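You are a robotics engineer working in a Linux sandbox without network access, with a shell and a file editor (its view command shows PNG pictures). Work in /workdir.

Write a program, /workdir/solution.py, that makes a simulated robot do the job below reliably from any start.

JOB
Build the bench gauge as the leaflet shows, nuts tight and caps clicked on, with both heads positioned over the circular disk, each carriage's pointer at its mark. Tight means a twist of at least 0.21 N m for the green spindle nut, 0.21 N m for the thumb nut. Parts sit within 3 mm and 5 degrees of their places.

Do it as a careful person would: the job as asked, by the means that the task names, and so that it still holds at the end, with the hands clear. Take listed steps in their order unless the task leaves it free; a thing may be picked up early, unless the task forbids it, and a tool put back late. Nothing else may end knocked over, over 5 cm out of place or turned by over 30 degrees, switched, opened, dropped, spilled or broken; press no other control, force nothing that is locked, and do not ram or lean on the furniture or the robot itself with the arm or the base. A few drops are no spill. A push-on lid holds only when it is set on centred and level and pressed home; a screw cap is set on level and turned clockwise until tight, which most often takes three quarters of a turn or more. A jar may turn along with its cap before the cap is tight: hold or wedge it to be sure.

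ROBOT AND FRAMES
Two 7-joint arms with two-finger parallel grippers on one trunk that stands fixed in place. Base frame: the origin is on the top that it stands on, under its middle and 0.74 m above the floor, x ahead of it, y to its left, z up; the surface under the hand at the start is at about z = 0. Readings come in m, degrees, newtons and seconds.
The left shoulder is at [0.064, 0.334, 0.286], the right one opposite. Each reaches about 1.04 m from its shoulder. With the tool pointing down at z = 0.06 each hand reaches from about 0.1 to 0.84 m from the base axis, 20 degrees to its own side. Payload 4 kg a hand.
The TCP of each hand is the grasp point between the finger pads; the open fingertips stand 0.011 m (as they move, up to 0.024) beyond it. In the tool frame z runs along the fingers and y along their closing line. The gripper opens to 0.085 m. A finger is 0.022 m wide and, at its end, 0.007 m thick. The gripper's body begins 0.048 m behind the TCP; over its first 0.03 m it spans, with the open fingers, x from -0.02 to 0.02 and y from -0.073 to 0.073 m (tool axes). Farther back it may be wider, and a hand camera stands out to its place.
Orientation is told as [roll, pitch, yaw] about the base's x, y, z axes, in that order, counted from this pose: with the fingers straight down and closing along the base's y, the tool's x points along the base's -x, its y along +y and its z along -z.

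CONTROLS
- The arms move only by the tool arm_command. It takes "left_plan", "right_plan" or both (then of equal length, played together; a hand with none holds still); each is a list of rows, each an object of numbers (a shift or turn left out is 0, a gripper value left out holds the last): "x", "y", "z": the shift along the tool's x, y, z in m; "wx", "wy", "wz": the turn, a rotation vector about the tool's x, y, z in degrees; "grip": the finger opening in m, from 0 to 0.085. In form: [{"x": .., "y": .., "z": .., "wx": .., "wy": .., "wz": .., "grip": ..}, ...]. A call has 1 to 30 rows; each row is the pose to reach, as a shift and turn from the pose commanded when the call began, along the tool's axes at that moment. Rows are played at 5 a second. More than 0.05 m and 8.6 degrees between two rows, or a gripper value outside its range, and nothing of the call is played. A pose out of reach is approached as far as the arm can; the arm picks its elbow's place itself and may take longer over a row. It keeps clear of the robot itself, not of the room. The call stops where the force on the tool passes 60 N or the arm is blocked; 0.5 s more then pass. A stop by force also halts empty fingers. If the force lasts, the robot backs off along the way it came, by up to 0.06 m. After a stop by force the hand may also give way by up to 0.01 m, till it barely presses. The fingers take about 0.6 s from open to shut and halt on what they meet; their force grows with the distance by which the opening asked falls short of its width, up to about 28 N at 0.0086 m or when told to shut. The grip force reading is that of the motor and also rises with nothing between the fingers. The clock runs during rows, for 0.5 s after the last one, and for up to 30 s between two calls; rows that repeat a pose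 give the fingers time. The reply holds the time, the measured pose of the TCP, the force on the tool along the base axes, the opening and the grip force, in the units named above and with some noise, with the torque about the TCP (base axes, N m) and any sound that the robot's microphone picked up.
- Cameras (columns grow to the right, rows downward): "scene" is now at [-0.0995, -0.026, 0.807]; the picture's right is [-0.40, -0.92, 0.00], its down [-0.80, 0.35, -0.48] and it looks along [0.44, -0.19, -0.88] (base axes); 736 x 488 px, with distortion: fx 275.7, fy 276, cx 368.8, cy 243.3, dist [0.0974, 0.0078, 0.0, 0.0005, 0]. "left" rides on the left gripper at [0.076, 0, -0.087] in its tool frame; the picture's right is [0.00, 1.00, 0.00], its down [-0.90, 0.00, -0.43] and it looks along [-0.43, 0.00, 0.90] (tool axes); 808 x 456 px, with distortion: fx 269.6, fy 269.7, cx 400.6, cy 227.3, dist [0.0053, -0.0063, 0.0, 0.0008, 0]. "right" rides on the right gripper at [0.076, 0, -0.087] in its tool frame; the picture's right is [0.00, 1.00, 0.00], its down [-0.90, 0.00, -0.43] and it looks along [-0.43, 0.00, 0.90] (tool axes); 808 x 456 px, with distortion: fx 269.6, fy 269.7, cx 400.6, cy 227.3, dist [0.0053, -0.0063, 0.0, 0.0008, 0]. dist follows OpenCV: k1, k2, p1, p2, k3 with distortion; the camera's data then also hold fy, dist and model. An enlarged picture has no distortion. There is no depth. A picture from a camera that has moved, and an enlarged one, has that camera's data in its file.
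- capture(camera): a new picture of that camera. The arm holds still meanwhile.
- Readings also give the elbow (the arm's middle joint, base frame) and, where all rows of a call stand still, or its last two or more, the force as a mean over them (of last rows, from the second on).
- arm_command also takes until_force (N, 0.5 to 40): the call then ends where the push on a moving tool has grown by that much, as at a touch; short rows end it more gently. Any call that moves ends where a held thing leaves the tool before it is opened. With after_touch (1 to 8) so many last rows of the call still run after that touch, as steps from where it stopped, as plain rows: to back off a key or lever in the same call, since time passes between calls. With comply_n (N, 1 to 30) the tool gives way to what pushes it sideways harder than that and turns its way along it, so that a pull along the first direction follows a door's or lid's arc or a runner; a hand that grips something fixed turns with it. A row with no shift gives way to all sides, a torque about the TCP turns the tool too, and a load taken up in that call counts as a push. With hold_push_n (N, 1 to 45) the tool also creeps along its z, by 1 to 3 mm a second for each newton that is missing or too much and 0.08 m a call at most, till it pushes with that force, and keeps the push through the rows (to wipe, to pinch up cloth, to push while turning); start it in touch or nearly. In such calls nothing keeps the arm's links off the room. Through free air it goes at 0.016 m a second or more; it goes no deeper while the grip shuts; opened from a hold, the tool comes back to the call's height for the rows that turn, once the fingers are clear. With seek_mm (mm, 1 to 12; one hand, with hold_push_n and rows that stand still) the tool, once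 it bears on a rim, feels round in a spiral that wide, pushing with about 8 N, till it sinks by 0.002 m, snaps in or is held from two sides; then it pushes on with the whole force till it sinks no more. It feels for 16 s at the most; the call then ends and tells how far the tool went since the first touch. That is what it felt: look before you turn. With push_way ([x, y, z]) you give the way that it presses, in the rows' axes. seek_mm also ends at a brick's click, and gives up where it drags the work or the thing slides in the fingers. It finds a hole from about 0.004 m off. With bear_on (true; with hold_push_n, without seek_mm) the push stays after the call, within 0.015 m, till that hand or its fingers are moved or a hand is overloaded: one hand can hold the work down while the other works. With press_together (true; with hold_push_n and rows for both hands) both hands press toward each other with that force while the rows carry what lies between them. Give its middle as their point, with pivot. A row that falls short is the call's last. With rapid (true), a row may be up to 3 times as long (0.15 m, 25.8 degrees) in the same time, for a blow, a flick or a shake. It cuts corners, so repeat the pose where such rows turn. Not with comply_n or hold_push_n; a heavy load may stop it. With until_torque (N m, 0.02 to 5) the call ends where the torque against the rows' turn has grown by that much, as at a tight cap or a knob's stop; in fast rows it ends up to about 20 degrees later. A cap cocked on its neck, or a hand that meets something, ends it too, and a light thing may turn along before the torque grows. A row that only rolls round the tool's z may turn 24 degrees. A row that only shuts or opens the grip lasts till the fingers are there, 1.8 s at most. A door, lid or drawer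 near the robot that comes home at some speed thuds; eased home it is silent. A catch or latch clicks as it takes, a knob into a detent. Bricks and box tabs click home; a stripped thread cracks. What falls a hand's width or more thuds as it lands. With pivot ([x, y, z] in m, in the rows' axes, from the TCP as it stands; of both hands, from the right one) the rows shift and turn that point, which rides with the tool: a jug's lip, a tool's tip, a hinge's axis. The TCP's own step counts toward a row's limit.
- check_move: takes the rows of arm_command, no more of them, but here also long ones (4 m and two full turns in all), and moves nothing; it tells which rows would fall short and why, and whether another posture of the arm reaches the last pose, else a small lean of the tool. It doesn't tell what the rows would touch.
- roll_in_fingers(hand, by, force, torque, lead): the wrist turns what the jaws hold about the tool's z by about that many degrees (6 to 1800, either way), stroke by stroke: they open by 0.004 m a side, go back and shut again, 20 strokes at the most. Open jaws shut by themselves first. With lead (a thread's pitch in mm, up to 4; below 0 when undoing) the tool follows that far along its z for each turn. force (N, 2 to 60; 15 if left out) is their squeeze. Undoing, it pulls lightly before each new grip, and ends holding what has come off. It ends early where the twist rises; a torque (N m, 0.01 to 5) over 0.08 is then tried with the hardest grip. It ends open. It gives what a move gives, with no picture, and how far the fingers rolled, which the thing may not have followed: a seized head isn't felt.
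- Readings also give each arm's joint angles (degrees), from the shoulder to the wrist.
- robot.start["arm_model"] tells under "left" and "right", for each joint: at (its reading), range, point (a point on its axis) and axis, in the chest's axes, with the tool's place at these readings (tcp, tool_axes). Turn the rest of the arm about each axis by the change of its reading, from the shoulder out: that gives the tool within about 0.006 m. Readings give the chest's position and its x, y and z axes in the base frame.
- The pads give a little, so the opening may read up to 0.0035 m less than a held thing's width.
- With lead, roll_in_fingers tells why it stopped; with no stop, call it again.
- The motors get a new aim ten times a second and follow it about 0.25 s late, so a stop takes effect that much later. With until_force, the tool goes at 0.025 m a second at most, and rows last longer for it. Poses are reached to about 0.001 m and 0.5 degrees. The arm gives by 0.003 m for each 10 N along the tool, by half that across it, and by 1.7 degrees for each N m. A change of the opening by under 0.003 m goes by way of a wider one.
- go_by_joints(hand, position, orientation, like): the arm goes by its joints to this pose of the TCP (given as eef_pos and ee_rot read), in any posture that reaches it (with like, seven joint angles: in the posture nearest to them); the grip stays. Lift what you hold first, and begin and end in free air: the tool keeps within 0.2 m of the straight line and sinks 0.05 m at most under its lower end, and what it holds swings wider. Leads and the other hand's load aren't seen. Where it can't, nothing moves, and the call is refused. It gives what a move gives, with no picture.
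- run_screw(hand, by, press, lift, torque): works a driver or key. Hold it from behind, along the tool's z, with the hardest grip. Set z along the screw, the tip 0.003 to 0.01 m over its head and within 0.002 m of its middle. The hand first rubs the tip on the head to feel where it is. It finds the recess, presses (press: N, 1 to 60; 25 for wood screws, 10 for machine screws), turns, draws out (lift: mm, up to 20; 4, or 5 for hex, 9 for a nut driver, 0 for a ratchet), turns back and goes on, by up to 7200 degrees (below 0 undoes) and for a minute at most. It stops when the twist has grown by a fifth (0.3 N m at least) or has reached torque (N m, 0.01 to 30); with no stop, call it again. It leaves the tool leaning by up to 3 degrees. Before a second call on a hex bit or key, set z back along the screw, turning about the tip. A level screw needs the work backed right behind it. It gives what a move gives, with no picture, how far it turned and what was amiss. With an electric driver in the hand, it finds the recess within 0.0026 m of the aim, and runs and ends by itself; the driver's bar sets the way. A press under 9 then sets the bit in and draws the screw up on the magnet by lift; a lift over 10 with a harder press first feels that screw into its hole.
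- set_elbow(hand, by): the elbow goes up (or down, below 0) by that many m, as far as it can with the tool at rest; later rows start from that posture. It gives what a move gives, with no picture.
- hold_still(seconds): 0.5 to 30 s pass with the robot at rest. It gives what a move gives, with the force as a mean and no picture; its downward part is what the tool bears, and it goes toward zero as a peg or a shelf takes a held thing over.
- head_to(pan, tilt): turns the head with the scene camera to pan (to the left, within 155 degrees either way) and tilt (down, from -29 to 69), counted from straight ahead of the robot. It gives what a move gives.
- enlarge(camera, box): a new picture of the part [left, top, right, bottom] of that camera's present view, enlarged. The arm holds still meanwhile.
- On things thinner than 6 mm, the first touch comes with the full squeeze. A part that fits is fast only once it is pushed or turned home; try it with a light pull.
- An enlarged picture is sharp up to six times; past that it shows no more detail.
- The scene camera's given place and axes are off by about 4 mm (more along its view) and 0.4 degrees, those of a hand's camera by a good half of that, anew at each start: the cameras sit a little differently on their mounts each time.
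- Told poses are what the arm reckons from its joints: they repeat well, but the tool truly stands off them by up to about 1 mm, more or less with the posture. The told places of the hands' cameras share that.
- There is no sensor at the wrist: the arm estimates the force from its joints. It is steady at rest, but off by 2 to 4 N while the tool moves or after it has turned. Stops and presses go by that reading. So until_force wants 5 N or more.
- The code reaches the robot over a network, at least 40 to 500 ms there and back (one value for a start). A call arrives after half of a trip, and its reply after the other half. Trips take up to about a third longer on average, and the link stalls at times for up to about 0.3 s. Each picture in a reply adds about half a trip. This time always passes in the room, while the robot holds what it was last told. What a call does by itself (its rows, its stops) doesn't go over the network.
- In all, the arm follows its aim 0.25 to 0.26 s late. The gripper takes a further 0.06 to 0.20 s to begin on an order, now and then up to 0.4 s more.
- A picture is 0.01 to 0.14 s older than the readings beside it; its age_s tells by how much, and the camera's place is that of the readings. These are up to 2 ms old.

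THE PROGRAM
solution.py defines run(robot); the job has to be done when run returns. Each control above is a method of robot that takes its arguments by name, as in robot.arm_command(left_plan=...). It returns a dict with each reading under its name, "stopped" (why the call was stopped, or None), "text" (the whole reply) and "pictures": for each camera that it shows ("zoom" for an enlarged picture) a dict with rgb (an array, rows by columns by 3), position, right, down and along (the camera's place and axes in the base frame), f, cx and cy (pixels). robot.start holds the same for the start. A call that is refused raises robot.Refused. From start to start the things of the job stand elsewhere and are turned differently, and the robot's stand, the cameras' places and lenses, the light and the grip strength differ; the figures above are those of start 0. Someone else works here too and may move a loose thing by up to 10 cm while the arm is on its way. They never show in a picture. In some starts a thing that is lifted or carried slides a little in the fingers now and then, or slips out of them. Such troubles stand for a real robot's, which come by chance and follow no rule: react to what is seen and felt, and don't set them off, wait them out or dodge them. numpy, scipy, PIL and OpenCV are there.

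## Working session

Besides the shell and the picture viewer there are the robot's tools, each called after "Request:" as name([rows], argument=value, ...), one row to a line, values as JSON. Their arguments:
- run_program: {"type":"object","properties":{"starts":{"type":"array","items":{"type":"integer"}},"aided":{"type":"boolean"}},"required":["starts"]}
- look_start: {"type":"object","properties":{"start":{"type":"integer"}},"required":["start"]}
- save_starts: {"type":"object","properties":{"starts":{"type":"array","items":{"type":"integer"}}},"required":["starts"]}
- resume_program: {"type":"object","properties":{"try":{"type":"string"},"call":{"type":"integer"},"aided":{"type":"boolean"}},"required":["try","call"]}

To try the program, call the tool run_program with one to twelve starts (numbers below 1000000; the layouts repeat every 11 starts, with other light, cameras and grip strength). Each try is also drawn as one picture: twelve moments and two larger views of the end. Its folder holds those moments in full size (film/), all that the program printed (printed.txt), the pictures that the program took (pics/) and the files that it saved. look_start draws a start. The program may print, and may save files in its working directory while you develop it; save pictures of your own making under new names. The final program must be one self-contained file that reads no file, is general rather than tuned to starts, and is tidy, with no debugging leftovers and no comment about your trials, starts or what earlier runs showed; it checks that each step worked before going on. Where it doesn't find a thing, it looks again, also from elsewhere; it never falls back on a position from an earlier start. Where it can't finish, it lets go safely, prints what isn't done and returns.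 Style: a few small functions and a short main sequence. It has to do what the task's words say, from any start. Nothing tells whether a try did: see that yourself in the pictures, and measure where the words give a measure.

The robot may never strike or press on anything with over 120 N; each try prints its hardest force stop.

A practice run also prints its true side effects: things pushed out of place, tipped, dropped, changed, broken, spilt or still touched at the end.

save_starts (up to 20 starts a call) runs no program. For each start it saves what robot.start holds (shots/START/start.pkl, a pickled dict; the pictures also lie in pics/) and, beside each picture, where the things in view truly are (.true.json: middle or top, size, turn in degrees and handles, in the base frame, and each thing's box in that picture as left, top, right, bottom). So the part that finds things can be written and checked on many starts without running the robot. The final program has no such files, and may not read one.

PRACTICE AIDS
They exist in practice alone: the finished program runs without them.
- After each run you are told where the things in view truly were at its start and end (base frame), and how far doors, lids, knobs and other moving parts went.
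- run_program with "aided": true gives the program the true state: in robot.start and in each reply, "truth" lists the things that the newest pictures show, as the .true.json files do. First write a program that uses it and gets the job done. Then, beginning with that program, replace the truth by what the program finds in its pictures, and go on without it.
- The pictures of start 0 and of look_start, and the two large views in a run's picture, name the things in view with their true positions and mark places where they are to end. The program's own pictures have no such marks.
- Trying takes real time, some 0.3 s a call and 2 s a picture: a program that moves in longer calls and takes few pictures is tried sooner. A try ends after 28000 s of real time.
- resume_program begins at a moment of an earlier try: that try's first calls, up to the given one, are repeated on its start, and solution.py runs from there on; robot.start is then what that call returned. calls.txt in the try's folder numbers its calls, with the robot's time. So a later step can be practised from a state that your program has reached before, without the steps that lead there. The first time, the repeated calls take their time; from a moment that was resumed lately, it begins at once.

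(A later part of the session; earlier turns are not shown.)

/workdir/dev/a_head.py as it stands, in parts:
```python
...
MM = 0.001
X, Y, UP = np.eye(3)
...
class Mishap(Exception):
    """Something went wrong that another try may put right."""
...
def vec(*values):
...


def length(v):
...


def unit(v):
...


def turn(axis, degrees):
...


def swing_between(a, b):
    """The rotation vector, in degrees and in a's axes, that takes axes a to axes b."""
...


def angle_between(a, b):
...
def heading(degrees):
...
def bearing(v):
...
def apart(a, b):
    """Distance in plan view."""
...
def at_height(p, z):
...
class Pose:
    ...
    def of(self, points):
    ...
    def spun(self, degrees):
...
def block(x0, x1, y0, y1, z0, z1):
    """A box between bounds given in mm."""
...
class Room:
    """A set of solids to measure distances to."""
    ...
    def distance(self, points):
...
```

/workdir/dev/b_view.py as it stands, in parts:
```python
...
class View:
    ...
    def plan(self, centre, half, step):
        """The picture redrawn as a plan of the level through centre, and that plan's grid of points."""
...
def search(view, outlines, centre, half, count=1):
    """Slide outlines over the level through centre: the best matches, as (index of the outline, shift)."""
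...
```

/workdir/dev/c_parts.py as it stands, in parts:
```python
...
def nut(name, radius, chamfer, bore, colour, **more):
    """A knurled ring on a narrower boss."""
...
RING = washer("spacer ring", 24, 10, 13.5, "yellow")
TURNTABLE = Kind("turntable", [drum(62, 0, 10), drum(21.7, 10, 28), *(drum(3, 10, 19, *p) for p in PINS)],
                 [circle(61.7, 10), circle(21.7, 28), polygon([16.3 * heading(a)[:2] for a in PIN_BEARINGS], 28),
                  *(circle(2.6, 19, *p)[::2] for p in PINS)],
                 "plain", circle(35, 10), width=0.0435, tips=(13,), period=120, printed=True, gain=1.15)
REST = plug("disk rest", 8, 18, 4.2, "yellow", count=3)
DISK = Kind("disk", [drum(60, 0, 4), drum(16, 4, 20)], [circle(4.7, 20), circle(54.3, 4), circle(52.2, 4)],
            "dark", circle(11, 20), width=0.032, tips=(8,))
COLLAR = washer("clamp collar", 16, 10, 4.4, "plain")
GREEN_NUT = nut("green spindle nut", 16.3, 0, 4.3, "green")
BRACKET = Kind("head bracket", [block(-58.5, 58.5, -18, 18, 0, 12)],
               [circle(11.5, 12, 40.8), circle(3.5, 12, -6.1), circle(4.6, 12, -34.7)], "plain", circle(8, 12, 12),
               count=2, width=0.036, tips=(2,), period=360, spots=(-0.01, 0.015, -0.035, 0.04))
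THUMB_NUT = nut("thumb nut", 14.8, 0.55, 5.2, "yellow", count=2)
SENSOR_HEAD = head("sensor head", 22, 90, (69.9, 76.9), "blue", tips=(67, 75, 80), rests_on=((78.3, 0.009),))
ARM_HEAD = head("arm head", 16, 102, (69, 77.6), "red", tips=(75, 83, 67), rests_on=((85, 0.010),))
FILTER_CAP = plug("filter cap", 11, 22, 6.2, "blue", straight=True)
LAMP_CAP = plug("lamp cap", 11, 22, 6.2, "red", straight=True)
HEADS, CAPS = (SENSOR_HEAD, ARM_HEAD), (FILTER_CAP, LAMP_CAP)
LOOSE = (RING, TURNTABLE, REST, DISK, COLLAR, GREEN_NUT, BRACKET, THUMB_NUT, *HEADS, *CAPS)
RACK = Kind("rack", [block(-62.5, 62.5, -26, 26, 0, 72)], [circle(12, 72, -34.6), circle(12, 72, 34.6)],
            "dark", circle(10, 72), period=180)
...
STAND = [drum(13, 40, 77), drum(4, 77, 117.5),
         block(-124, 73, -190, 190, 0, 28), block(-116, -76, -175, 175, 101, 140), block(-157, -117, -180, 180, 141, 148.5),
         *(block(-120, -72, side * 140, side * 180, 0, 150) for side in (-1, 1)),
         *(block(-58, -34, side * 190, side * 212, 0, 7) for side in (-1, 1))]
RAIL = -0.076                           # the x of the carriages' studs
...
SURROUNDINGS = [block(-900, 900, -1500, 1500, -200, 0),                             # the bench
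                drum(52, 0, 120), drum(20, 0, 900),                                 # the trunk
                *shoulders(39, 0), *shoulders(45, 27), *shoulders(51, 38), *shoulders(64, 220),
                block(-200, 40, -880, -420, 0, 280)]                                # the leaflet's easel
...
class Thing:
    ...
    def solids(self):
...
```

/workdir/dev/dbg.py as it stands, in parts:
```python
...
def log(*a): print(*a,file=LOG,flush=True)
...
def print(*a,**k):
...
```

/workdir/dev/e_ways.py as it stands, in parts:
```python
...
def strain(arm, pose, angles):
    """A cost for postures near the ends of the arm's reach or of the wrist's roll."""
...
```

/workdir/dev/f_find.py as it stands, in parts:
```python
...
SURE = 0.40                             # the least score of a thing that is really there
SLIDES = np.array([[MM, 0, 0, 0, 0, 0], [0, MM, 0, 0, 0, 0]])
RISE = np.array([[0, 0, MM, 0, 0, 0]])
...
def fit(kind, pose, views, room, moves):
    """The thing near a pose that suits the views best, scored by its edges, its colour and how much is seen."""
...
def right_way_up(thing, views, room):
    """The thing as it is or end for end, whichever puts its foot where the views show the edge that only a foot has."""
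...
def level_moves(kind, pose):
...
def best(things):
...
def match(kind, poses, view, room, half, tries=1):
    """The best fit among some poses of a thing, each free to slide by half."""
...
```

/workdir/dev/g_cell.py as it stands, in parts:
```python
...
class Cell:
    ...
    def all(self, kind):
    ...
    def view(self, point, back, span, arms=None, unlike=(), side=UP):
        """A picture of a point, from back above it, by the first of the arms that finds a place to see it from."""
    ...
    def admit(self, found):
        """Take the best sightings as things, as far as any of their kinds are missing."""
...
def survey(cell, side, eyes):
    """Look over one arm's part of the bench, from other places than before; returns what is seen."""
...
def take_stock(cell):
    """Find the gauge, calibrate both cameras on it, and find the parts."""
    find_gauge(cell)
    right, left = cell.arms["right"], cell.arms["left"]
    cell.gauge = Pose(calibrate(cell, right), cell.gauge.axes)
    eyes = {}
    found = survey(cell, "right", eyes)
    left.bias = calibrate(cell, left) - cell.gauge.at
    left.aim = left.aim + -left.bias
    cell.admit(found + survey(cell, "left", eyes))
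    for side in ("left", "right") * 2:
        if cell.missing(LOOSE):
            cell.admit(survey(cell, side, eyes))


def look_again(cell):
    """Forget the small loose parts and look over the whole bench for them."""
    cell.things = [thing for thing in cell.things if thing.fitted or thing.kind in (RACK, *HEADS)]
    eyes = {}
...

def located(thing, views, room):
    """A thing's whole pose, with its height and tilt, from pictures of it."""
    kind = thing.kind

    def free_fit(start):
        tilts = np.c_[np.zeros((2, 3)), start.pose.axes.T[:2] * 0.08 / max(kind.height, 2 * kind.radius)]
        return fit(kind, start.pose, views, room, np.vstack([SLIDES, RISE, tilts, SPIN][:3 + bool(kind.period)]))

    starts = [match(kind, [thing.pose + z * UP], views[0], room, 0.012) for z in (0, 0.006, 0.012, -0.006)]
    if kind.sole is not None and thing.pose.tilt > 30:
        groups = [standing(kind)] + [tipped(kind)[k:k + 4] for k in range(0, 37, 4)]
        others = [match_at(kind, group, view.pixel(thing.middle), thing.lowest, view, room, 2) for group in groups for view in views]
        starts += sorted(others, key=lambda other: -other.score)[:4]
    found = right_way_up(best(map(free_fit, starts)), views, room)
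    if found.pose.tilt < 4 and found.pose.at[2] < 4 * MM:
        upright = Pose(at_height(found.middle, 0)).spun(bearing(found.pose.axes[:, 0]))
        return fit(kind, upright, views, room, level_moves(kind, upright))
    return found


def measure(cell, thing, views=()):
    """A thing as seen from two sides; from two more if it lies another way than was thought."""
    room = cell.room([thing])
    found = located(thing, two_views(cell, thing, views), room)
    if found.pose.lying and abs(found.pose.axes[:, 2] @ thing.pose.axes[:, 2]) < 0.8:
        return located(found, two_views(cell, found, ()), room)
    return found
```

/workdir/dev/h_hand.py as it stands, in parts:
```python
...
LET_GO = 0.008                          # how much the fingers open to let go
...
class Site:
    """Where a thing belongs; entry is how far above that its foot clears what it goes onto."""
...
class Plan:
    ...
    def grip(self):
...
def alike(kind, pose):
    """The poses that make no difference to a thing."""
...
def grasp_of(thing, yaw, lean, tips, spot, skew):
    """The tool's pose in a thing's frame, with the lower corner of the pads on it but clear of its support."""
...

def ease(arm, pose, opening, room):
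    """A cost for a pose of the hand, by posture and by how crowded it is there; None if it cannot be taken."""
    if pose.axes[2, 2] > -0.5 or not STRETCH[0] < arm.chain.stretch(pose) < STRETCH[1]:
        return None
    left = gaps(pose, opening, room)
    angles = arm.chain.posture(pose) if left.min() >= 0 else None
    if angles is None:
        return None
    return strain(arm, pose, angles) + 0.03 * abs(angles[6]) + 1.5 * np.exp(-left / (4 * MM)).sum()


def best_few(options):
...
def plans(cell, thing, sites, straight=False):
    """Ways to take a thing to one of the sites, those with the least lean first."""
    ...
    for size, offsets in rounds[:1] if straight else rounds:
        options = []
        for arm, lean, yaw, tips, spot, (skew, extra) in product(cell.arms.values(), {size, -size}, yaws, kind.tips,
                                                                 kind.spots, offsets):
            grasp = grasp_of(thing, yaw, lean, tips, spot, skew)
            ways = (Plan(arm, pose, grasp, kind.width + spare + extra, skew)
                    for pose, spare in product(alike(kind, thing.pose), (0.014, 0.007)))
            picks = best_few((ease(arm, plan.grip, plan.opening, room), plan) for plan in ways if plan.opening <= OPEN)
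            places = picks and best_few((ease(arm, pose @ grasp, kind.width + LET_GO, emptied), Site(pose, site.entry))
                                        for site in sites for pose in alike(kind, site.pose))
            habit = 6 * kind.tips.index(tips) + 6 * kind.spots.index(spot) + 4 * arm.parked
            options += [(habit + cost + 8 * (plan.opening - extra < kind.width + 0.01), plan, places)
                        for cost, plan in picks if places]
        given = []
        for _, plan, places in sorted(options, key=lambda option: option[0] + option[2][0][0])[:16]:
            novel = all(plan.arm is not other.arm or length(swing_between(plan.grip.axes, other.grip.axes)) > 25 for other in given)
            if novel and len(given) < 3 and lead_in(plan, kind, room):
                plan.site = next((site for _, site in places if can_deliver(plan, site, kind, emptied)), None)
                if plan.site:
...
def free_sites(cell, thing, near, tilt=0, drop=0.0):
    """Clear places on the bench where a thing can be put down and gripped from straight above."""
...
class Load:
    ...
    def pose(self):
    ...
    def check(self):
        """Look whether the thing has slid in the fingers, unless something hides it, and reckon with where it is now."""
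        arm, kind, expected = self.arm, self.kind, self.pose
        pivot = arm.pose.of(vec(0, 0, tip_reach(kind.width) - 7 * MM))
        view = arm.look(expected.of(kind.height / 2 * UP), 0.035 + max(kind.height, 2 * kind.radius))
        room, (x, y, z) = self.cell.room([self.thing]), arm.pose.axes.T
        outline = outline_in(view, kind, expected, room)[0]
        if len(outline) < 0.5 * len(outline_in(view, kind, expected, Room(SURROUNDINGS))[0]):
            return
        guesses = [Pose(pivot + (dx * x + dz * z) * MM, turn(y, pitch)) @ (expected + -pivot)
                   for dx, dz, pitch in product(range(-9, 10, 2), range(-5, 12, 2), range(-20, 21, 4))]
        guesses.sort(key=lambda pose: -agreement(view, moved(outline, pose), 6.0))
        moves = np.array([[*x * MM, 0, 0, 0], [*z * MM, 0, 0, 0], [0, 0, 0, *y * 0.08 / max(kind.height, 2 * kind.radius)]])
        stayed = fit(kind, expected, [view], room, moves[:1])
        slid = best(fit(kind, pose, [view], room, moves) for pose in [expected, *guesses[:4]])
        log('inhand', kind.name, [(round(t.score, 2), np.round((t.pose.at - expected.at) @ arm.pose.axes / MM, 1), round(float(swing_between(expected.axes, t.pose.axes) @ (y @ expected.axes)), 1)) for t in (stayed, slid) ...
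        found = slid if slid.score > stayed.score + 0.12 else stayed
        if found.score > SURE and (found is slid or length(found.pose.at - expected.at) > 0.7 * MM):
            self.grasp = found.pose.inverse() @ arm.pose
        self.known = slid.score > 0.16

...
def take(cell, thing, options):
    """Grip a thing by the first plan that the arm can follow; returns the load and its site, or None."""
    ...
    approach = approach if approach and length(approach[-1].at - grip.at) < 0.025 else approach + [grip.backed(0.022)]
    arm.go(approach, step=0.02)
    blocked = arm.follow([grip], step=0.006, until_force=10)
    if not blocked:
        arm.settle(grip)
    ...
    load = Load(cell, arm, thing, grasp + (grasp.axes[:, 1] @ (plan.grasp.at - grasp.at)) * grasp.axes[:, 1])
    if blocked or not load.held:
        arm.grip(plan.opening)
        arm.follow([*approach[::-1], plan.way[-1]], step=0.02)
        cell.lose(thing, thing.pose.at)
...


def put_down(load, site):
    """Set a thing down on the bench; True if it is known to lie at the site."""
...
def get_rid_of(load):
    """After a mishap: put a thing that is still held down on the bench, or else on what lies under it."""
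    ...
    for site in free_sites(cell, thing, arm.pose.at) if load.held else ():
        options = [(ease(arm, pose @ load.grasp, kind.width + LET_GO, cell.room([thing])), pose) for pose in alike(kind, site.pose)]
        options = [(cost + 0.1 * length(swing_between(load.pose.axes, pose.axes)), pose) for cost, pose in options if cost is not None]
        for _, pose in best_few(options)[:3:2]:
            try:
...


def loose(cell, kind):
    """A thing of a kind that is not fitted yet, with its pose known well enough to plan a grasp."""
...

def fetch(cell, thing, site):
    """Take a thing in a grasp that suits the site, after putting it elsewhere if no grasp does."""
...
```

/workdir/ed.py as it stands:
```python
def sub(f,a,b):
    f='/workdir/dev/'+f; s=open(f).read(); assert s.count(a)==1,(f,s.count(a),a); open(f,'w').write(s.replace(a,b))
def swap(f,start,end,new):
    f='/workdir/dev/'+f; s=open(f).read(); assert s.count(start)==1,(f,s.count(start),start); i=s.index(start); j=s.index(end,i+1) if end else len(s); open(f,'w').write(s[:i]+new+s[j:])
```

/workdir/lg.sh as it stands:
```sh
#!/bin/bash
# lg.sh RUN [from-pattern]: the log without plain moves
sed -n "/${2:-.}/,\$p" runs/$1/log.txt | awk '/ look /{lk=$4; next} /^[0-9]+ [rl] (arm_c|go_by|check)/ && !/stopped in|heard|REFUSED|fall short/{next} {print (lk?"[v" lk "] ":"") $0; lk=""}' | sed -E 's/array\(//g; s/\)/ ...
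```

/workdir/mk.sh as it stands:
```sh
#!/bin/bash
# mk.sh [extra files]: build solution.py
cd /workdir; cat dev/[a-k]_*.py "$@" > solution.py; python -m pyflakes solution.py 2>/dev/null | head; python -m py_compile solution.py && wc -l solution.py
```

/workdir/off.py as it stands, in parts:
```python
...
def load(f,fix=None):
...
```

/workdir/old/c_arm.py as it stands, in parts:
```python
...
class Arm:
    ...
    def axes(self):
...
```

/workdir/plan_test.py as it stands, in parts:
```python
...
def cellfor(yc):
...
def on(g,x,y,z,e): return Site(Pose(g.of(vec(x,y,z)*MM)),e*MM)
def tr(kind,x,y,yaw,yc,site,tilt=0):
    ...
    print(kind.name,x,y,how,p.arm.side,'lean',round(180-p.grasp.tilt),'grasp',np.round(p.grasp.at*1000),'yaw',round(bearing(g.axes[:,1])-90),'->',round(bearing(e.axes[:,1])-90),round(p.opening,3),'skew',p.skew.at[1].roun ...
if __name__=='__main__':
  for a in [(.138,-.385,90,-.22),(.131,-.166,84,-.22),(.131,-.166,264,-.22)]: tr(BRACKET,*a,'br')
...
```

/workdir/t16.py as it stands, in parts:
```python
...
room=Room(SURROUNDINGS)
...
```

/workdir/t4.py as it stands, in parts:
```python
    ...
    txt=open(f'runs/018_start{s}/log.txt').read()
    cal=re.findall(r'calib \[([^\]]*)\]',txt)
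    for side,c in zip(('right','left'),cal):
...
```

View /workdir/view/m.png

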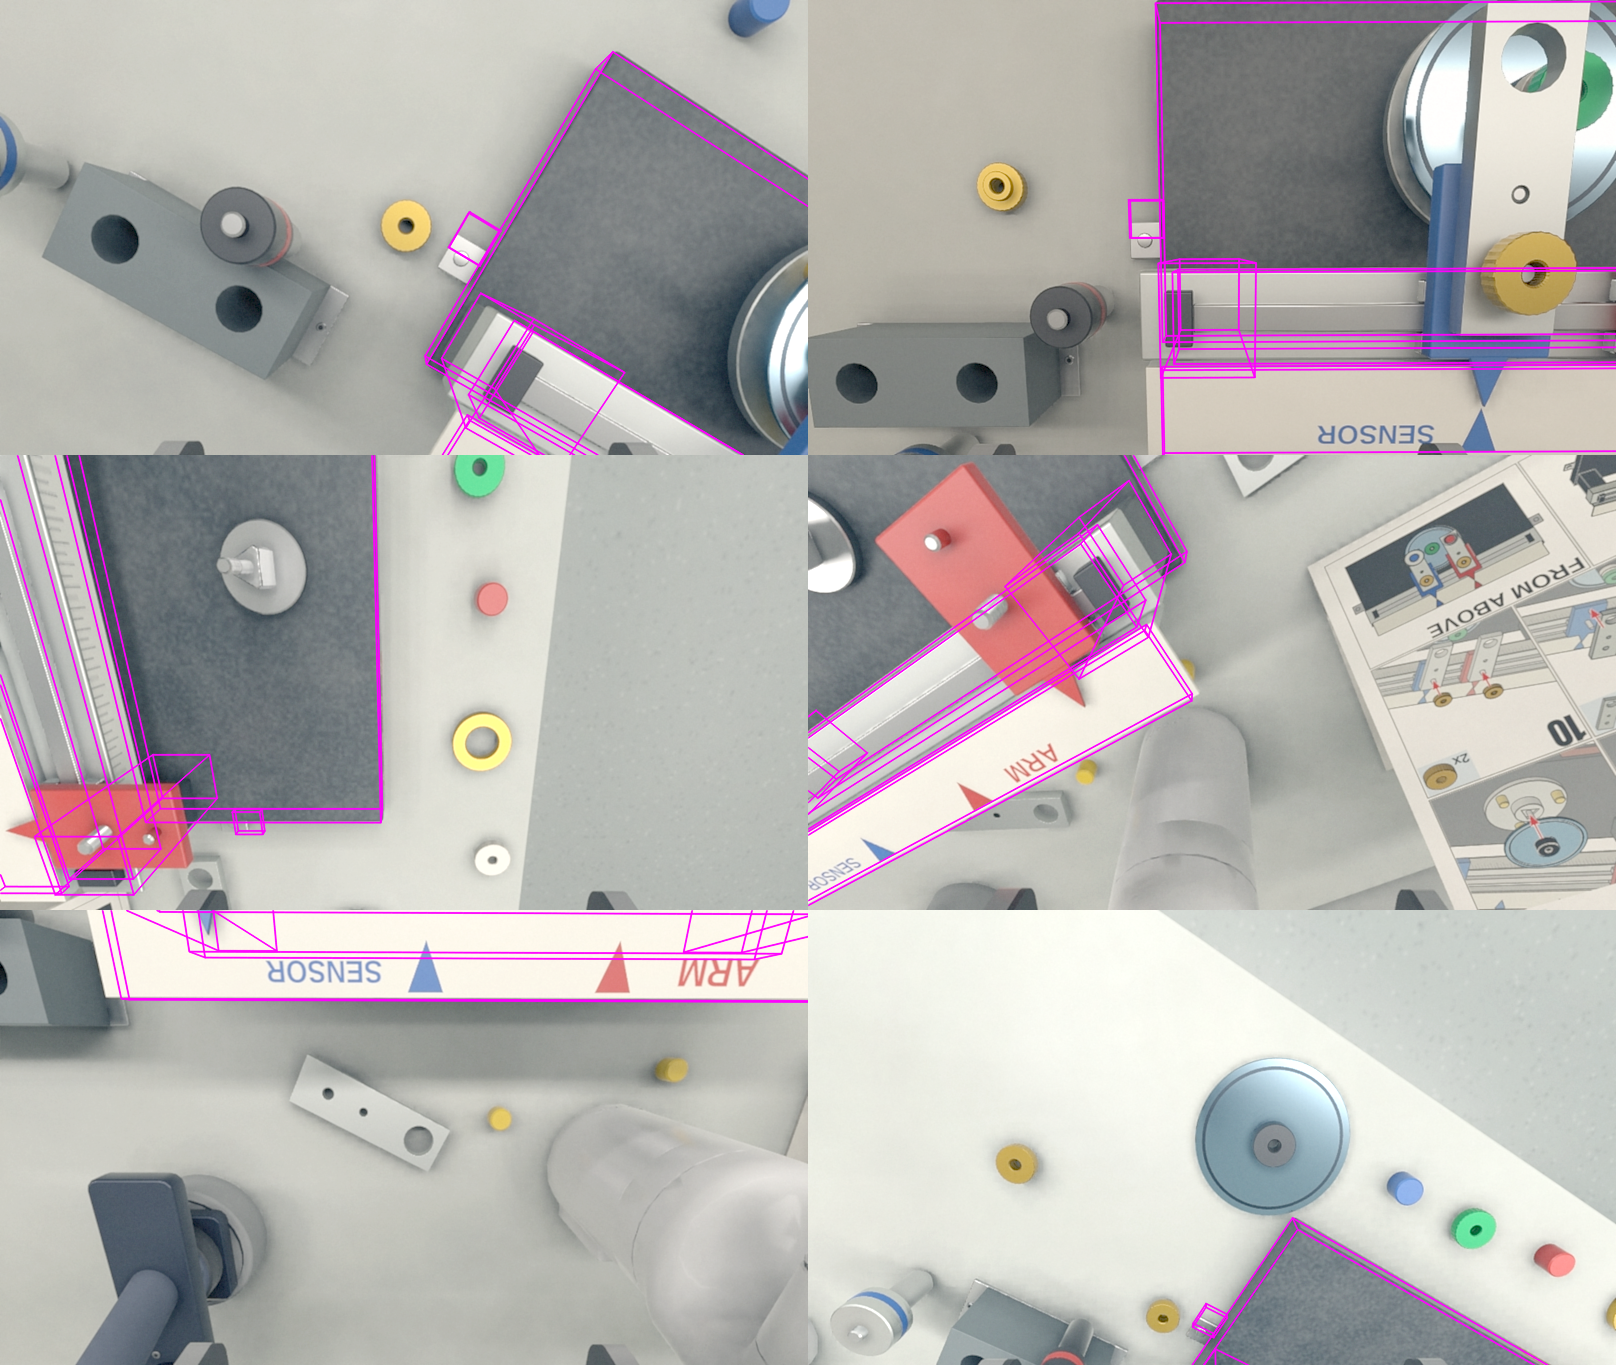

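```bash
cd /workdir && python - <<'E'
exec(open('ed.py').read())
sub('c_parts.py',"""         block(-124, 73, -190, 190, 0, 28), block(-116, -76, -175, 175, 101, 140), block(-157, -117, -180, 180, 141, 148.5),
         *(block(-120, -72, side * 140, side * 180, 0, 150) for side in (-1, 1)),
         *(block(-58, -34, side * 190, side * 212, 0, 7) for side in (-1, 1))]""",
"""         block(-124, 73, -190, 190, 0, 28),                                         # the base plate
         block(-118, -76, -190, 190, 101, 131), block(-116, -76, -175, 175, 131, 140),  # the bridge and its rail
         block(-157, -117, -188, 188, 141, 148.5),                                  # the strip with the marks
         *(block(-120, -72, side * 140, side * 180, 0, 150) for side in (-1, 1)),   # the posts and end stops
         *(block(-72, -34, side * 190, side * 212, 0, 7) for side in (-1, 1))]      # the tabs that hold it down""")
sub('c_parts.py',"spots=(-0.01, 0.015, -0.035, 0.04))","spots=(-0.01, 0.015, -0.035, 0.04, -0.05, 0.05))")
swap('g_cell.py',"    found = right_way_up(best(map(free_fit, starts)), views, room)","def measure(",
'''    fits = list(map(free_fit, starts))
    found = right_way_up(best([other for other in fits if not sunken(other, room)] or fits), views, room)
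    for tilt, foot in ((0, 0.0), (180, kind.height)):
        if abs(found.pose.tilt - tilt) < 4 and found.pose.at[2] < foot + 4 * MM:
            level = Pose(at_height(found.middle, foot), turn(UP, bearing(found.pose.axes[:, 1]) - 90) @ turn(Y, tilt))
            return fit(kind, level, views, room, level_moves(kind, level))
    return found


''')
sub('g_cell.py',"def located(thing, views, room):",'''def sunken(thing, room):
    """Whether a small thing's lowest points would be inside what it rests on."""
    points = thing.pose.of(thing.kind.skin)
    return thing.kind.sole is not None and np.median(room.distance(points[points[:, 2] < thing.lowest + 1 * MM])) < -2.5 * MM


def located(thing, views, room):''')
sub('h_hand.py',"""        found = slid if slid.score > stayed.score + 0.12 else stayed
""","""        shift = length(np.cross(slid.middle - stayed.pose.of(kind.middle) + stayed.pose.at - expected.at, unit(expected.at - view.origin)))
        shown = shift > 1.2 * MM or length(swing_between(expected.axes, slid.pose.axes)) > 4
        found = slid if shown and slid.score > stayed.score + 0.12 else stayed
""")
sub('h_hand.py',"slid.middle - stayed.pose.of(kind.middle) + stayed.pose.at - expected.at","slid.middle - expected.of(kind.middle)")
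sub('h_hand.py',"""    if blocked or not load.held:
        arm.grip(plan.opening)""","""    if blocked or not load.held:
        cell.grips += [plan.grip] * bool(blocked)
        arm.grip(plan.opening)""")
sub('g_cell.py',"""            cell.admit(survey(cell, side, eyes))


def look_again""","""            cell.admit(survey(cell, side, eyes))
    for thing in [thing for kind in HEADS for thing in cell.all(kind) if thing.score < 0.6]:
        thing.pose = best([thing, measure(cell, thing)]).pose


def look_again""")
E
python t16.py | sed -n 7p
grep -h "^inhand" runs/02[67]_start*/log.txt | python -c "
import sys,re
for l in sys.stdin:
    n=[float(x) for x in re.findall(r'-?\d+\.\d*',l.replace('float64',''))]
    if len(n)==10 and n[5]>n[0]+0.12: print(l.split('[')[0],n[0],n[1],n[5:], round(0.79*n[6]+0.61*n[8],1))
" | sort | awk '{print}' | head -70
```

```text
[0.2987 0.0737 0.015 ] 180.0 0.5714909172484347
inhand arm head  0.52 0.4 [0.68, -0.3, -0.0, 2.8, 1.0] 1.5
inhand arm head  0.56 0.2 [0.71, -1.4, 0.0, 1.5, -0.3] -0.2
inhand clamp collar  0.19 -3.3 [0.48, -0.7, -0.0, -3.5, -1.1] -2.7
inhand disk  0.29 0.9 [0.48, 0.5, -0.0, 3.7, 2.1] 2.7
inhand disk  0.47 0.1 [0.7, -0.0, 0.0, 1.6, -0.4] 1.0
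inhand disk  0.48 0.1 [0.65, -0.0, 0.0, 1.3, -0.4] 0.8
inhand disk  0.49 -0.3 [0.64, -0.5, 0.0, 1.3, -0.5] 0.4
inhand disk  0.55 -0.0 [0.68, -0.2, 0.0, 1.1, -0.5] 0.5
inhand disk rest  0.09 -0.3 [0.56, 0.8, 0.0, -4.2, 1.0] -1.9
inhand disk rest  0.14 0.1 [0.56, 0.0, -0.0, -3.0, 0.1] -1.8
inhand disk rest  0.15 0.5 [0.57, -0.8, 0.0, -1.0, 0.4] -1.2
inhand disk rest  0.3 -2.4 [0.55, 0.8, 0.0, -3.9, 1.5] -1.7
inhand disk rest  0.31 -1.1 [0.51, 0.5, -0.0, -2.9, -0.7] -1.4
inhand disk rest  0.36 -0.9 [0.55, 0.4, -0.0, -3.1, -2.0] -1.6
inhand green spindle nut  0.29 -0.1 [0.52, -2.4, -0.0, 3.7, -2.2] 0.4
inhand green spindle nut  0.35 -0.7 [0.51, -3.2, 0.0, 2.7, -1.9] -0.9
inhand green spindle nut  0.37 0.9 [0.53, -1.4, 0.0, 2.4, -1.9] 0.4
inhand head bracket  0.07 1.0 [0.52, 2.7, -0.0, 3.8, 6.5] 4.5
inhand head bracket  0.31 -0.8 [0.53, 0.9, -0.0, -0.2, 2.2] 0.6
inhand head bracket  0.41 -0.5 [0.7, -0.4, 0.0, 1.3, 1.3] 0.5
inhand head bracket  0.43 0.2 [0.64, 0.3, 0.0, 1.5, 1.6] 1.2
inhand head bracket  0.48 0.2 [0.61, 0.2, -0.0, -0.6, -0.7] -0.2
inhand lamp cap  0.31 -0.0 [0.45, 1.9, 0.0, -2.9, -0.2] -0.3
inhand sensor head  0.05 -1.9 [0.75, -6.2, 0.0, 11.2, -5.8] 1.9
inhand sensor head  0.31 2.3 [0.5, -0.9, -0.0, 4.9, -2.5] 2.3
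inhand sensor head  0.45 0.4 [0.72, -1.5, -0.0, 2.4, -0.3] 0.3
inhand sensor head  0.45 0.7 [0.67, -1.3, -0.0, 2.0, -0.6] 0.2
inhand sensor head  0.5 -1.2 [0.73, 0.9, -0.0, -1.0, 0.5] 0.1
inhand sensor head  0.54 0.7 [0.69, -0.3, -0.0, 1.3, 0.1] 0.6
inhand thumb nut  0.38 0.5 [0.54, 1.3, 0.0, -1.4, -0.2] 0.2
inhand thumb nut  0.41 -0.5 [0.61, 0.4, -0.0, -1.7, -0.2] -0.7
inhand turntable  0.14 4.3 [0.5, -0.1, 0.0, 6.9, 1.0] 4.1
inhand turntable  0.21 2.2 [0.56, 0.8, -0.0, 3.8, 0.7] 3.0
```

```bash
cd /workdir && grep -h "^inhand" runs/02[67]_start*/log.txt | python -c "
import sys,re,collections,numpy as np
D=collections.defaultdict(list)
for l in sys.stdin:
    n=[float(x) for x in re.findall(r'-?\d+\.\d*',l.replace('float64',''))]
    if len(n)==10: D[l.split('[')[0]].append((n[0],n[5],-0.61*n[6]+0.79*n[8],0.79*n[6]+0.61*n[8],n[9]))
for k,v in D.items(): v=np.array(v); print(k,len(v),np.round(np.median(v,0),2),np.round(v.std(0),2))
"
cat > t19.py <<'E'
exec(open('/workdir/off.py').read())
import re
S=[]
for d in sorted(glob.glob('runs/027_start*')):
    n=None
    for l in open(d+'/log.txt'):
        m=re.match(r'\d+ [rl] look (\d+)',l)
        if m: n=int(m.group(1))
        if l.startswith('inhand green'):
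            f=f'{d}/v{n:03d}.pkl'; p=pickle.load(open(f,'rb')); S.append((load(f),p[4]))
print(len(S)); room=Room(SURROUNDINGS)
for r,ch,b in [(16.3,0,4.3),(16,0,4.3),(16,0.55,4.3),(16,0.55,5.2),(16,0,5.2),(15.7,0,5.2),(15.7,0.55,5.2),(16.3,0.8,5.2),(16.1,0.7,5.2)]:
    K=nut('g',r,ch,b,'green'); out=[]
    for v,pt in S:
        pose=Pose(pt-0.0075*UP); t=fit(K,pose,[v],room,SLIDES); u=fit(K,t.pose,[v],room,np.vstack([SLIDES,RISE]))
        out.append((t.score,u.score,(u.pose.at[2]-pose.at[2])*1000,apart(t.pose.at,pose.at)*1000))
    out=np.array(out); print(r,ch,b,np.round(out.mean(0),2),np.round(out.std(0),2),out[:,0].min().round(2))
E
python t19.py
```

```text
inhand spacer ring  24 [ 0.51  0.55  0.89 -0.13 -0.85] [0.06 0.04 0.6  0.24 0.32]
inhand turntable  24 [ 0.5   0.56 -0.62  0.25  0.8 ] [0.1  0.04 1.5  1.06 0.36]
inhand disk rest  118 [ 0.48  0.52 -0.34 -0.24 -0.1 ] [0.14 0.11 2.62 0.58 2.46]
inhand disk  23 [ 0.56  0.64  0.38  0.4  -0.4 ] [0.09 0.06 0.76 0.61 0.78]
inhand clamp collar  23 [ 0.41  0.41  1.49 -0.31 -1.6 ] [0.08 0.08 1.35 0.6  1.7 ]
inhand green spindle nut  32 [ 0.45  0.5   0.93 -0.11 -1.  ] [0.06 0.03 1.63 0.36 1.77]
inhand head bracket  52 [ 0.58  0.62 -0.29  0.03 -0.1 ] [0.14 0.1  0.81 0.78 1.14]
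inhand thumb nut  49 [ 0.44  0.5  -0.5  -0.04 -0.2 ] [0.08 0.09 1.81 0.38 0.77]
inhand sensor head  45 [ 0.57  0.62  0.46 -0.14  0.1 ] [0.13 0.1  2.24 0.79 1.05]
inhand arm head  23 [ 0.6   0.65  0.65 -0.19 -0.2 ] [0.08 0.08 0.97 0.69 0.45]
inhand filter cap  21 [ 0.55  0.58 -0.16 -0.05  0.1 ] [0.11 0.1  2.32 0.38 1.38]
inhand lamp cap  21 [ 0.43  0.49 -0.49 -0.08  0.2 ] [0.12 0.09 3.67 0.42 1.49]
21
16.3 0 4.3 [ 0.46  0.48 -0.5   0.41] [0.05 0.04 1.05 0.23] 0.32
16 0 4.3 [0.42 0.45 0.81 0.48] [0.03 0.04 0.97 0.28] 0.37
16 0.55 4.3 [0.37 0.47 2.81 0.6 ] [0.06 0.03 0.81 0.23] 0.28
16 0.55 5.2 [0.37 0.53 2.57 0.6 ] [0.07 0.03 0.89 0.32] 0.28
16 0 5.2 [ 0.46  0.48 -0.    0.51] [0.04 0.03 0.88 0.28] 0.4
15.7 0 5.2 [0.4  0.49 1.87 0.48] [0.07 0.03 1.06 0.28] 0.26
15.7 0.55 5.2 [0.29 0.5  4.51 0.52] [0.04 0.02 0.91 0.26] 0.21
16.3 0.8 5.2 [0.41 0.48 1.74 0.44] [0.06 0.02 0.98 0.29] 0.29
16.1 0.7 5.2 [0.37 0.5  2.54 0.48] [0.06 0.02 1.05 0.21] 0.3
```

```bash
cd /workdir && python - <<'E'
exec(open('ed.py').read())
swap('h_hand.py',"        shift = length(np.cross(slid.middle","        if found.score > SURE and (found is slid",
"""        across = length(np.cross(slid.middle - expected.of(kind.middle), unit(expected.at - view.origin)))
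        evident = across > 1.2 * MM or length(swing_between(expected.axes, slid.pose.axes)) > 4
        found = slid if slid.score > stayed.score + (0.12 if evident else 0.26) else stayed
""")
swap('h_hand.py',"def fetch(cell, thing, site):",None,'''def can_stand_up(cell, thing, pose):
    """Whether a thing that lay at a pose could be gripped slanting over its top end, as standing it up asks."""
    kind, room = thing.kind, cell.room([thing])
    grasps = [grasp_of(Thing(kind, pose), 0, lean, kind.tips[0], 0, Pose(np.zeros(3))) for lean in (45, -45)]
    return any(ease(arm, option @ grasp, kind.width + 0.014, room) is not None
               for arm, option, grasp in product(cell.arms.values(), alike(kind, pose), grasps))


def stopovers(cell, thing):
    """Groups of sites for a change of grasp: upright if that can be done, else lying another way than now."""
    yield free_sites(cell, thing, thing.pose.at)
    for tilt, drop in product(dict(thing.kind.rests_on[:1]), (0.001, 0.005, 0.011)):
        sites = free_sites(cell, thing, thing.pose.at, tilt, drop)
        yield [site for site in sites if angle_between(site.pose.axes[:, 2], thing.pose.axes[:, 2]) > 30
               and can_stand_up(cell, thing, site.pose)]
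    for tilt in dict(thing.kind.rests_on[:1]):
        yield free_sites(cell, thing, thing.pose.at, tilt, 0.005)


def fetch(cell, thing, site):
    """Take a thing in a grasp that suits the site, after putting it elsewhere if no grasp does."""
    kind = thing.kind
    for _ in range(4):
        taken = take(cell, thing, plans(cell, thing, [site], kind.straight))
        if taken:
            return taken
        taken = next(filter(None, (take(cell, thing, plans(cell, thing, sites)) for sites in stopovers(cell, thing))), None)
        if not taken:
            break
        try:
            put_down(*taken)
        except Mishap:
            get_rid_of(taken[0])
            raise
        thing = loose(cell, kind)
    raise Mishap(f"no grasp was found for the {kind.name}")
''')
E
cat > pt6.py <<'E'
__name__='x'
exec(open('plan_test.py').read())
def chain(kind,x,y,yaw,tilt,site,extra=()):
    c=cellfor(-.22); c.things+=list(extra)
    t=Thing(kind,Pose(vec(x,y,dict(kind.rests_on).get(tilt,0)),turn(UP,yaw)@turn(Y,tilt))); c.things.append(t)
    g=c.gauge; s={'rest':on(g,-48.5,0,60,9),'nut':on(g,-76,-40,167,10),'head':on(g,0,40,104,62),'cap':on(g,0,-40,205,10)}[site]
    if kind is REST:
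        for k in c.things[:2]: k.pose=k.pose+np.sign(k.pose.at[1]+.22)*0.095*Y
    out=[];t0=time.time()
    for _ in range(6):
        p=next(plans(c,t,[s],kind.straight),None)
        if p: out.append(f'DONE {p.arm.side[0]}{180-p.grasp.tilt:.0f}'); break
        p=next(filter(None,(next(plans(c,t,sites),None) for sites in stopovers(c,t))),None)
        if not p: out.append('NONE'); break
        t.pose=Pose(at_height(p.site.pose.at,dict(kind.rests_on[:1]).get(round(p.site.pose.tilt,1),0)),p.site.pose.axes)
        out.append(f'{p.arm.side[0]}{180-p.grasp.tilt:.0f}->({t.pose.at[0]:.2f},{t.pose.at[1]:.2f}) t{t.pose.tilt:.0f} y{bearing(t.pose.axes[:,2]):.0f}')
    print(kind.name,x,y,yaw,tilt,out,round(time.time()-t0),flush=True)
rack=Thing(RACK,Pose(vec(.185,.106,0)).spun(90)); ah=Thing(ARM_HEAD,Pose(vec(.124,.09,0)))
if sys.argv[1]=='a':
  chain(SENSOR_HEAD,.2863,.228,144.7,78.3,'head',[rack,ah])
  for yaw in (-135,-90,0,45,180): chain(SENSOR_HEAD,.34,.12,yaw,78.3,'head',[rack,ah])
  chain(ARM_HEAD,.3,.2,0,85,'head',[rack])
else:
  chain(THUMB_NUT,.2985,.0734,0,180,'nut',[rack,ah])
  chain(THUMB_NUT,.45,-.2,0,180,'nut',[rack,ah])
  chain(REST,.3,-.55,0,180,'rest',[rack,ah])
  chain(LAMP_CAP,.45,-.3,0,180,'cap',[rack,ah])
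  chain(LAMP_CAP,.45,-.3,0,90,'cap',[rack,ah])
  chain(LAMP_CAP,.45,-.3,180,90,'cap',[rack,ah])
E
export OMP_NUM_THREADS=1 OPENBLAS_NUM_THREADS=1; (python pt6.py a > /tmp/a.txt 2>&1 & python pt6.py b > /tmp/b.txt 2>&1; wait); cat /tmp/a.txt /tmp/b.txt
```

```text
sensor head 0.2863 0.228 144.7 78.3 ['r75->(0.34,-0.58) t78 y-45', 'DONE r55'] 11
sensor head 0.34 0.12 -135 78.3 ['r75->(0.36,0.14) t78 y-90', 'DONE l30'] 4
sensor head 0.34 0.12 -90 78.3 ['DONE l45'] 8
sensor head 0.34 0.12 0 78.3 ['DONE l45'] 10
sensor head 0.34 0.12 45 78.3 ['DONE l30'] 1
sensor head 0.34 0.12 180 78.3 ['r55->(0.34,-0.58) t0 y0', 'DONE r0'] 3
arm head 0.3 0.2 0 85 ['DONE l45'] 2
thumb nut 0.2985 0.0734 0 180 ['r135->(0.34,-0.58) t90 y-135', 'r30->(0.32,-0.60) t0 y0', 'DONE r0'] 4
thumb nut 0.45 -0.2 0 180 ['r135->(0.46,-0.20) t90 y135', 'r55->(0.34,0.12) t0 y0', 'DONE r0'] 6
disk rest 0.3 -0.55 0 180 ['r135->(0.34,-0.58) t90 y-135', 'DONE r30'] 6
lamp cap 0.45 -0.3 0 180 ['l135->(0.46,-0.38) t90 y-90', 'r30->(0.34,-0.58) t0 y0', 'DONE r0'] 11
lamp cap 0.45 -0.3 0 90 ['r55->(0.34,0.12) t0 y0', 'DONE r0'] 6
lamp cap 0.45 -0.3 180 90 ['r75->(0.34,0.12) t90 y-90', 'l45->(0.32,0.10) t0 y0', 'DONE r0'] 6
```

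```bash
cd /workdir && python - <<'E'
exec(open('ed.py').read())
sub('h_hand.py',"""            places = picks and best_few((ease(arm, pose @ grasp, kind.width + LET_GO, emptied), Site(pose, site.entry))
                                        for site in sites for pose in alike(kind, site.pose))
""","""            places = picks and best_few((ease(arm, pose @ grasp, kind.width + LET_GO, emptied, 20 * apart(pose.at, thing.pose.at)),
                                         Site(pose, site.entry)) for site in sites for pose in alike(kind, site.pose))
""")
sub('h_hand.py',"def ease(arm, pose, opening, room):","def ease(arm, pose, opening, room, extra=0.0):")
sub('h_hand.py',"    return strain(arm, pose, angles) + 0.03","    return extra + strain(arm, pose, angles) + 0.03")
sub('h_hand.py',"""        options = [(ease(arm, pose @ load.grasp, kind.width + LET_GO, cell.room([thing])), pose) for pose in alike(kind, site.pose)]
        options = [(cost + 0.1 * length(swing_between(load.pose.axes, pose.axes)), pose) for cost, pose in options if cost is not None]
""","""        twists = ((0.1 * length(swing_between(load.pose.axes, pose.axes)), pose) for pose in alike(kind, site.pose))
        options = [(ease(arm, pose @ load.grasp, kind.width + LET_GO, cell.room([thing]), cost), pose) for cost, pose in twists]
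""")
E
ls shots/0 shots/0/pics; python -c "
import json,glob
f=glob.glob('/workdir/shots/3/**/*scene.true.json',recursive=True)[0]; print(open(f).read()[:900])"; for s in 23 24 25 26 27 28 29 30 31 32 33; do ./lg.sh 027_start$s "===== spacer" 230 | sed -n 2,21p | grep -E "^(\[v[0-9]+\] )?[a-z ]+\[" | grep -v "take\|inhand" | wc -l; done
```

```text
shots/0:
pics
start.pkl

shots/0/pics:
000_left.json
000_left.png
000_left.true.json
000_right.json
000_right.png
000_right.true.json
000_scene.json
000_scene.png
000_scene.true.json
{"time_s": 0.0, "things": [{"name": "brass spacer ring", "centre": [0.43, -0.449, 0.005], "size": [0.048, 0.048, 0.01], "yaw": 11.0, "tilt": 0, "foot_top_z": [0.0, 0.01], "box": [393, 171, 406, 183]}, {"name": "small turntable", "centre": [0.332, -0.614, 0.014], "size": [0.124, 0.124, 0.028], "yaw": 13.0, "tilt": 0, "foot_top_z": [0.0, 0.028], "box": [435, 163, 471, 192]}, {"name": "disk rest", "centre": [0.161, -0.638, 0.009], "size": [0.016, 0.016, 0.018], "yaw": 100.0, "tilt": 0, "foot_top_z": [0.0, 0.018]}, {"name": "disk rest", "centre": [0.174, -0.68, 0.009], "size": [0.016, 0.016, 0.018], "yaw": -133.0, "tilt": 0, "foot_top_z": [0.0, 0.018]}, {"name": "disk rest", "centre": [0.46, -0.156, 0.009], "size": [0.016, 0.016, 0.018], "yaw": 162.0, "tilt": 0, "foot_top_z": [0.0, 0.018], "box": [320, 199, 326, 206]}, {"name": "small circular disk", "centre": [0.431, 0.069, 0.01], "size": [
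19
19
19
19
19
19
19
19
19
19
19
```

```bash
cd /workdir && cat > mc.py <<'E'
import os; os.environ['OMP_NUM_THREADS']='1'; os.environ['OPENBLAS_NUM_THREADS']='1'
exec(open('plan_test.py').read().split("if __name__")[0])
from multiprocessing import get_context
KN={k.name:k for k in (*LOOSE,RACK)}
def layout(s):
    L=open(f'runs/027_start{s}/log.txt').read(); yc=round(float(re.search(r'calib \[([^\]]*)\]',L).group(1).split()[7])/10)/100
    out=[]
    for l in L.split('===== spacer ring')[1].split('\n')[1:20]:
        m=re.match(r'([a-z ]+) \[([^\]]*)\] yaw (\S+) tilt (\S+)',l)
        if m.group(1) in KN: out.append((KN[m.group(1)],np.array(m.group(2).split(),float)*MM,float(m.group(3)),float(m.group(4))))
    return yc,out
LAY={s:layout(s) for s in range(23,34)}
def setup(s,i):
    yc,things=LAY[s]; c=cellfor(yc); kind=things[i][0]; me=None
    for j,(k,p,yaw,tilt) in enumerate(things):
        if k is RACK or LOOSE.index(k)>=LOOSE.index(kind):
            t=Thing(k,Pose(p,turn(UP,yaw)@turn(Y,tilt))); c.things.append(t); me=t if j==i else me
    if LOOSE.index(kind)<=LOOSE.index(GREEN_NUT):
        for k in c.things[:2]: k.pose=k.pose+np.sign(k.pose.at[1]-yc)*0.095*Y
    g=c.gauge
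    site={RING:on(g,0,0,40,78),TURNTABLE:on(g,0,0,50,68),REST:on(g,-48.5,0,60,9),DISK:on(g,0,0,78,40),COLLAR:on(g,0,0,98,20),GREEN_NUT:on(g,0,0,108,11),
      BRACKET:on(g,-41.3,-40,154,21),THUMB_NUT:on(g,-76,-40,166,11),SENSOR_HEAD:on(g,0,40,104,62),ARM_HEAD:on(g,0,-40,104,62),FILTER_CAP:on(g,0,40,194,9),LAMP_CAP:on(g,0,-40,206,9)}[kind]
    return c,me,site
def sample(seed,margin=0.012):
    r=np.random.default_rng(seed); s=int(r.integers(23,34)); idx=[i for i,t in enumerate(LAY[s][1]) if t[0] is not RACK]; i=int(r.choice(idx))
    c,t,site=setup(s,i); p0=t.pose; others=Room(c.room([t]).solids[1:])
    for _ in range(200):
        t.pose=Pose(p0.at+r.uniform(0.05,0.1)*heading(r.uniform(0,360)),turn(UP,r.uniform(-20,20))@p0.axes)
        pts=t.pose.of(t.kind.skin)
        if pts[:,0].max()<0.53 and pts[:,0].min()>-0.1 and others.distance(pts).min()>margin: return s,c,t,site
    return None
def one(seed):
    a=sample(seed)
    if a is None: return None
    s,c,t,site=a; t0=time.time()
    p=next(plans(c,t,[site],t.kind.straight),None); how='direct'
    if p is None: p=next(plans(c,t,free_sites(c,t,t.pose.at)),None); how='reloc'
    if p is None:
        how='NONE'; print(seed,s,t.kind.name,np.round(t.pose.at[:2]*1000),round(bearing(t.pose.axes[:,0])),'yc',c.gauge.at[1],'gap',round(1000*Room(c.room([t]).solids[1:]).distance(t.pose.of(t.kind.skin)).min()),round(time.time()-t0),flush=True)
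    return t.kind.name,how
if __name__=='__main__':
    import collections
    with get_context('fork').Pool(2) as P: R=P.map(one,range(int(sys.argv[1]),int(sys.argv[2])),1)
    print(sorted(collections.Counter(r for r in R if r).items()))
E
timeout 570 python mc.py 0 300
```

```text
43 28 disk rest [ 143. -286.] 10 yc -0.22 gap 39 23
157 23 head bracket [  98. -474.] -101 yc -0.22 gap 30 4
251 24 disk rest [  28. -387.] -5 yc -0.27 gap 14 17
255 24 disk rest [ 165. -329.] 3 yc -0.27 gap 28 23
258 28 disk rest [ 152. -293.] 4 yc -0.22 gap 40 30
261 28 disk rest [ 154. -292.] -13 yc -0.22 gap 39 23
277 24 disk rest [  25. -399.] -7 yc -0.27 gap 13 16
[(('arm head', 'direct'), 28), (('clamp collar', 'direct'), 21), (('disk', 'direct'), 21), (('disk rest', 'NONE'), 6), (('disk rest', 'direct'), 52), (('filter cap', 'direct'), 17), (('green spindle nut', 'direct'), 15), (('head bracket', 'NONE'), 1), (('head bracket', 'direct'), 27), (('head bracket', 'reloc'), 7), (('lamp cap', 'direct'), 16), (('sensor head', 'direct'), 29), (('spacer ring', 'direct'), 12), (('thumb nut', 'direct'), 25), (('thumb nut', 'reloc'), 4), (('turntable', 'direct'), 19)]
```

```bash
cd /workdir && cat > pt7.py <<'E'
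__name__='x'
exec(open('mc.py').read())
def base(a):
    s,i=a; c,t,site=setup(s,i); t0=time.time()
    if t.pose.at[0]>0.3 and t.kind is not BRACKET: return
    ps=list(islice(plans(c,t,[site],t.kind.straight),2)); how='direct'
    if not ps: ps=list(islice(plans(c,t,free_sites(c,t,t.pose.at)),2)); how='reloc'
    if not ps or how=='reloc' or 180-ps[0].grasp.tilt>20: print(s,t.kind.name,np.round(t.pose.at[:2]*1000),how,[(p.arm.side,round(180-p.grasp.tilt),round(p.skew.at[1]*1000),round(p.skew.tilt)) for p in ps],round(time.time()-t0),flush=True)
import __main__; __main__.base=base; base.__module__='__main__'
with get_context('fork').Pool(2) as P: P.map(base,[(s,i) for s in LAY for i,t in enumerate(LAY[s][1]) if t[0] is not RACK],1)
E
timeout 570 python pt7.py; python - <<'E'
__name__='x'
exec(open('/workdir/plan_test.py').read())
tr(BRACKET,.060,-.240,-175,-.22,'br')
E
```

```text
23 sensor head [287. 229.] reloc [] 1
24 disk rest [  83. -403.] direct [('right', 45, 0, 0), ('right', 45, -6, 20)] 9
25 head bracket [ 138. -385.] reloc [('right', 30, 0, 0), ('right', 45, 0, 0)] 5
24 disk rest [ 152. -256.] reloc [('left', 30, 6, 20), ('left', 30, -6, 20)] 50
28 disk rest [ 130. -365.] direct [('right', 45, 6, 20)] 10
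28 arm head [215.  80.] reloc [] 39
30 disk rest [ 115. -426.] direct [('right', 30, 0, 0), ('right', 45, 0, 0)] 4
30 thumb nut [152. -43.] reloc [('left', 30, 0, 0), ('left', 45, 0, 0)] 16
32 thumb nut [ 146. -126.] reloc [('left', 30, 0, 0), ('left', 30, 0, 0)] 5
31 disk rest [ 146. -263.] direct [('left', 30, 0, 0)] 36
33 head bracket [ 141. -439.] direct [('right', 30, 0, 0), ('right', 45, 0, 0)] 3
head bracket 0.06 -0.24 reloc left lean 15 grasp [52. -0. 31.] yaw 3 -> -225 0.05 skew 0.002 7 gap 7 legs 1 4 6.4
```

```bash
cd /workdir && ./mk.sh dev/dbg.py && mkdir -p old/dev_029 && cp dev/*.py old/dev_029/ && grep -n "def stopovers\|def sunken\|evident" solution.py
```

```text
1984 solution.py
1224:def sunken(thing, room):
1459:        evident = across > 1.2 * MM or length(swing_between(expected.axes, slid.pose.axes)) > 4
1460:        found = slid if slid.score > stayed.score + (0.12 if evident else 0.26) else stayed
1645:def stopovers(cell, thing):
```

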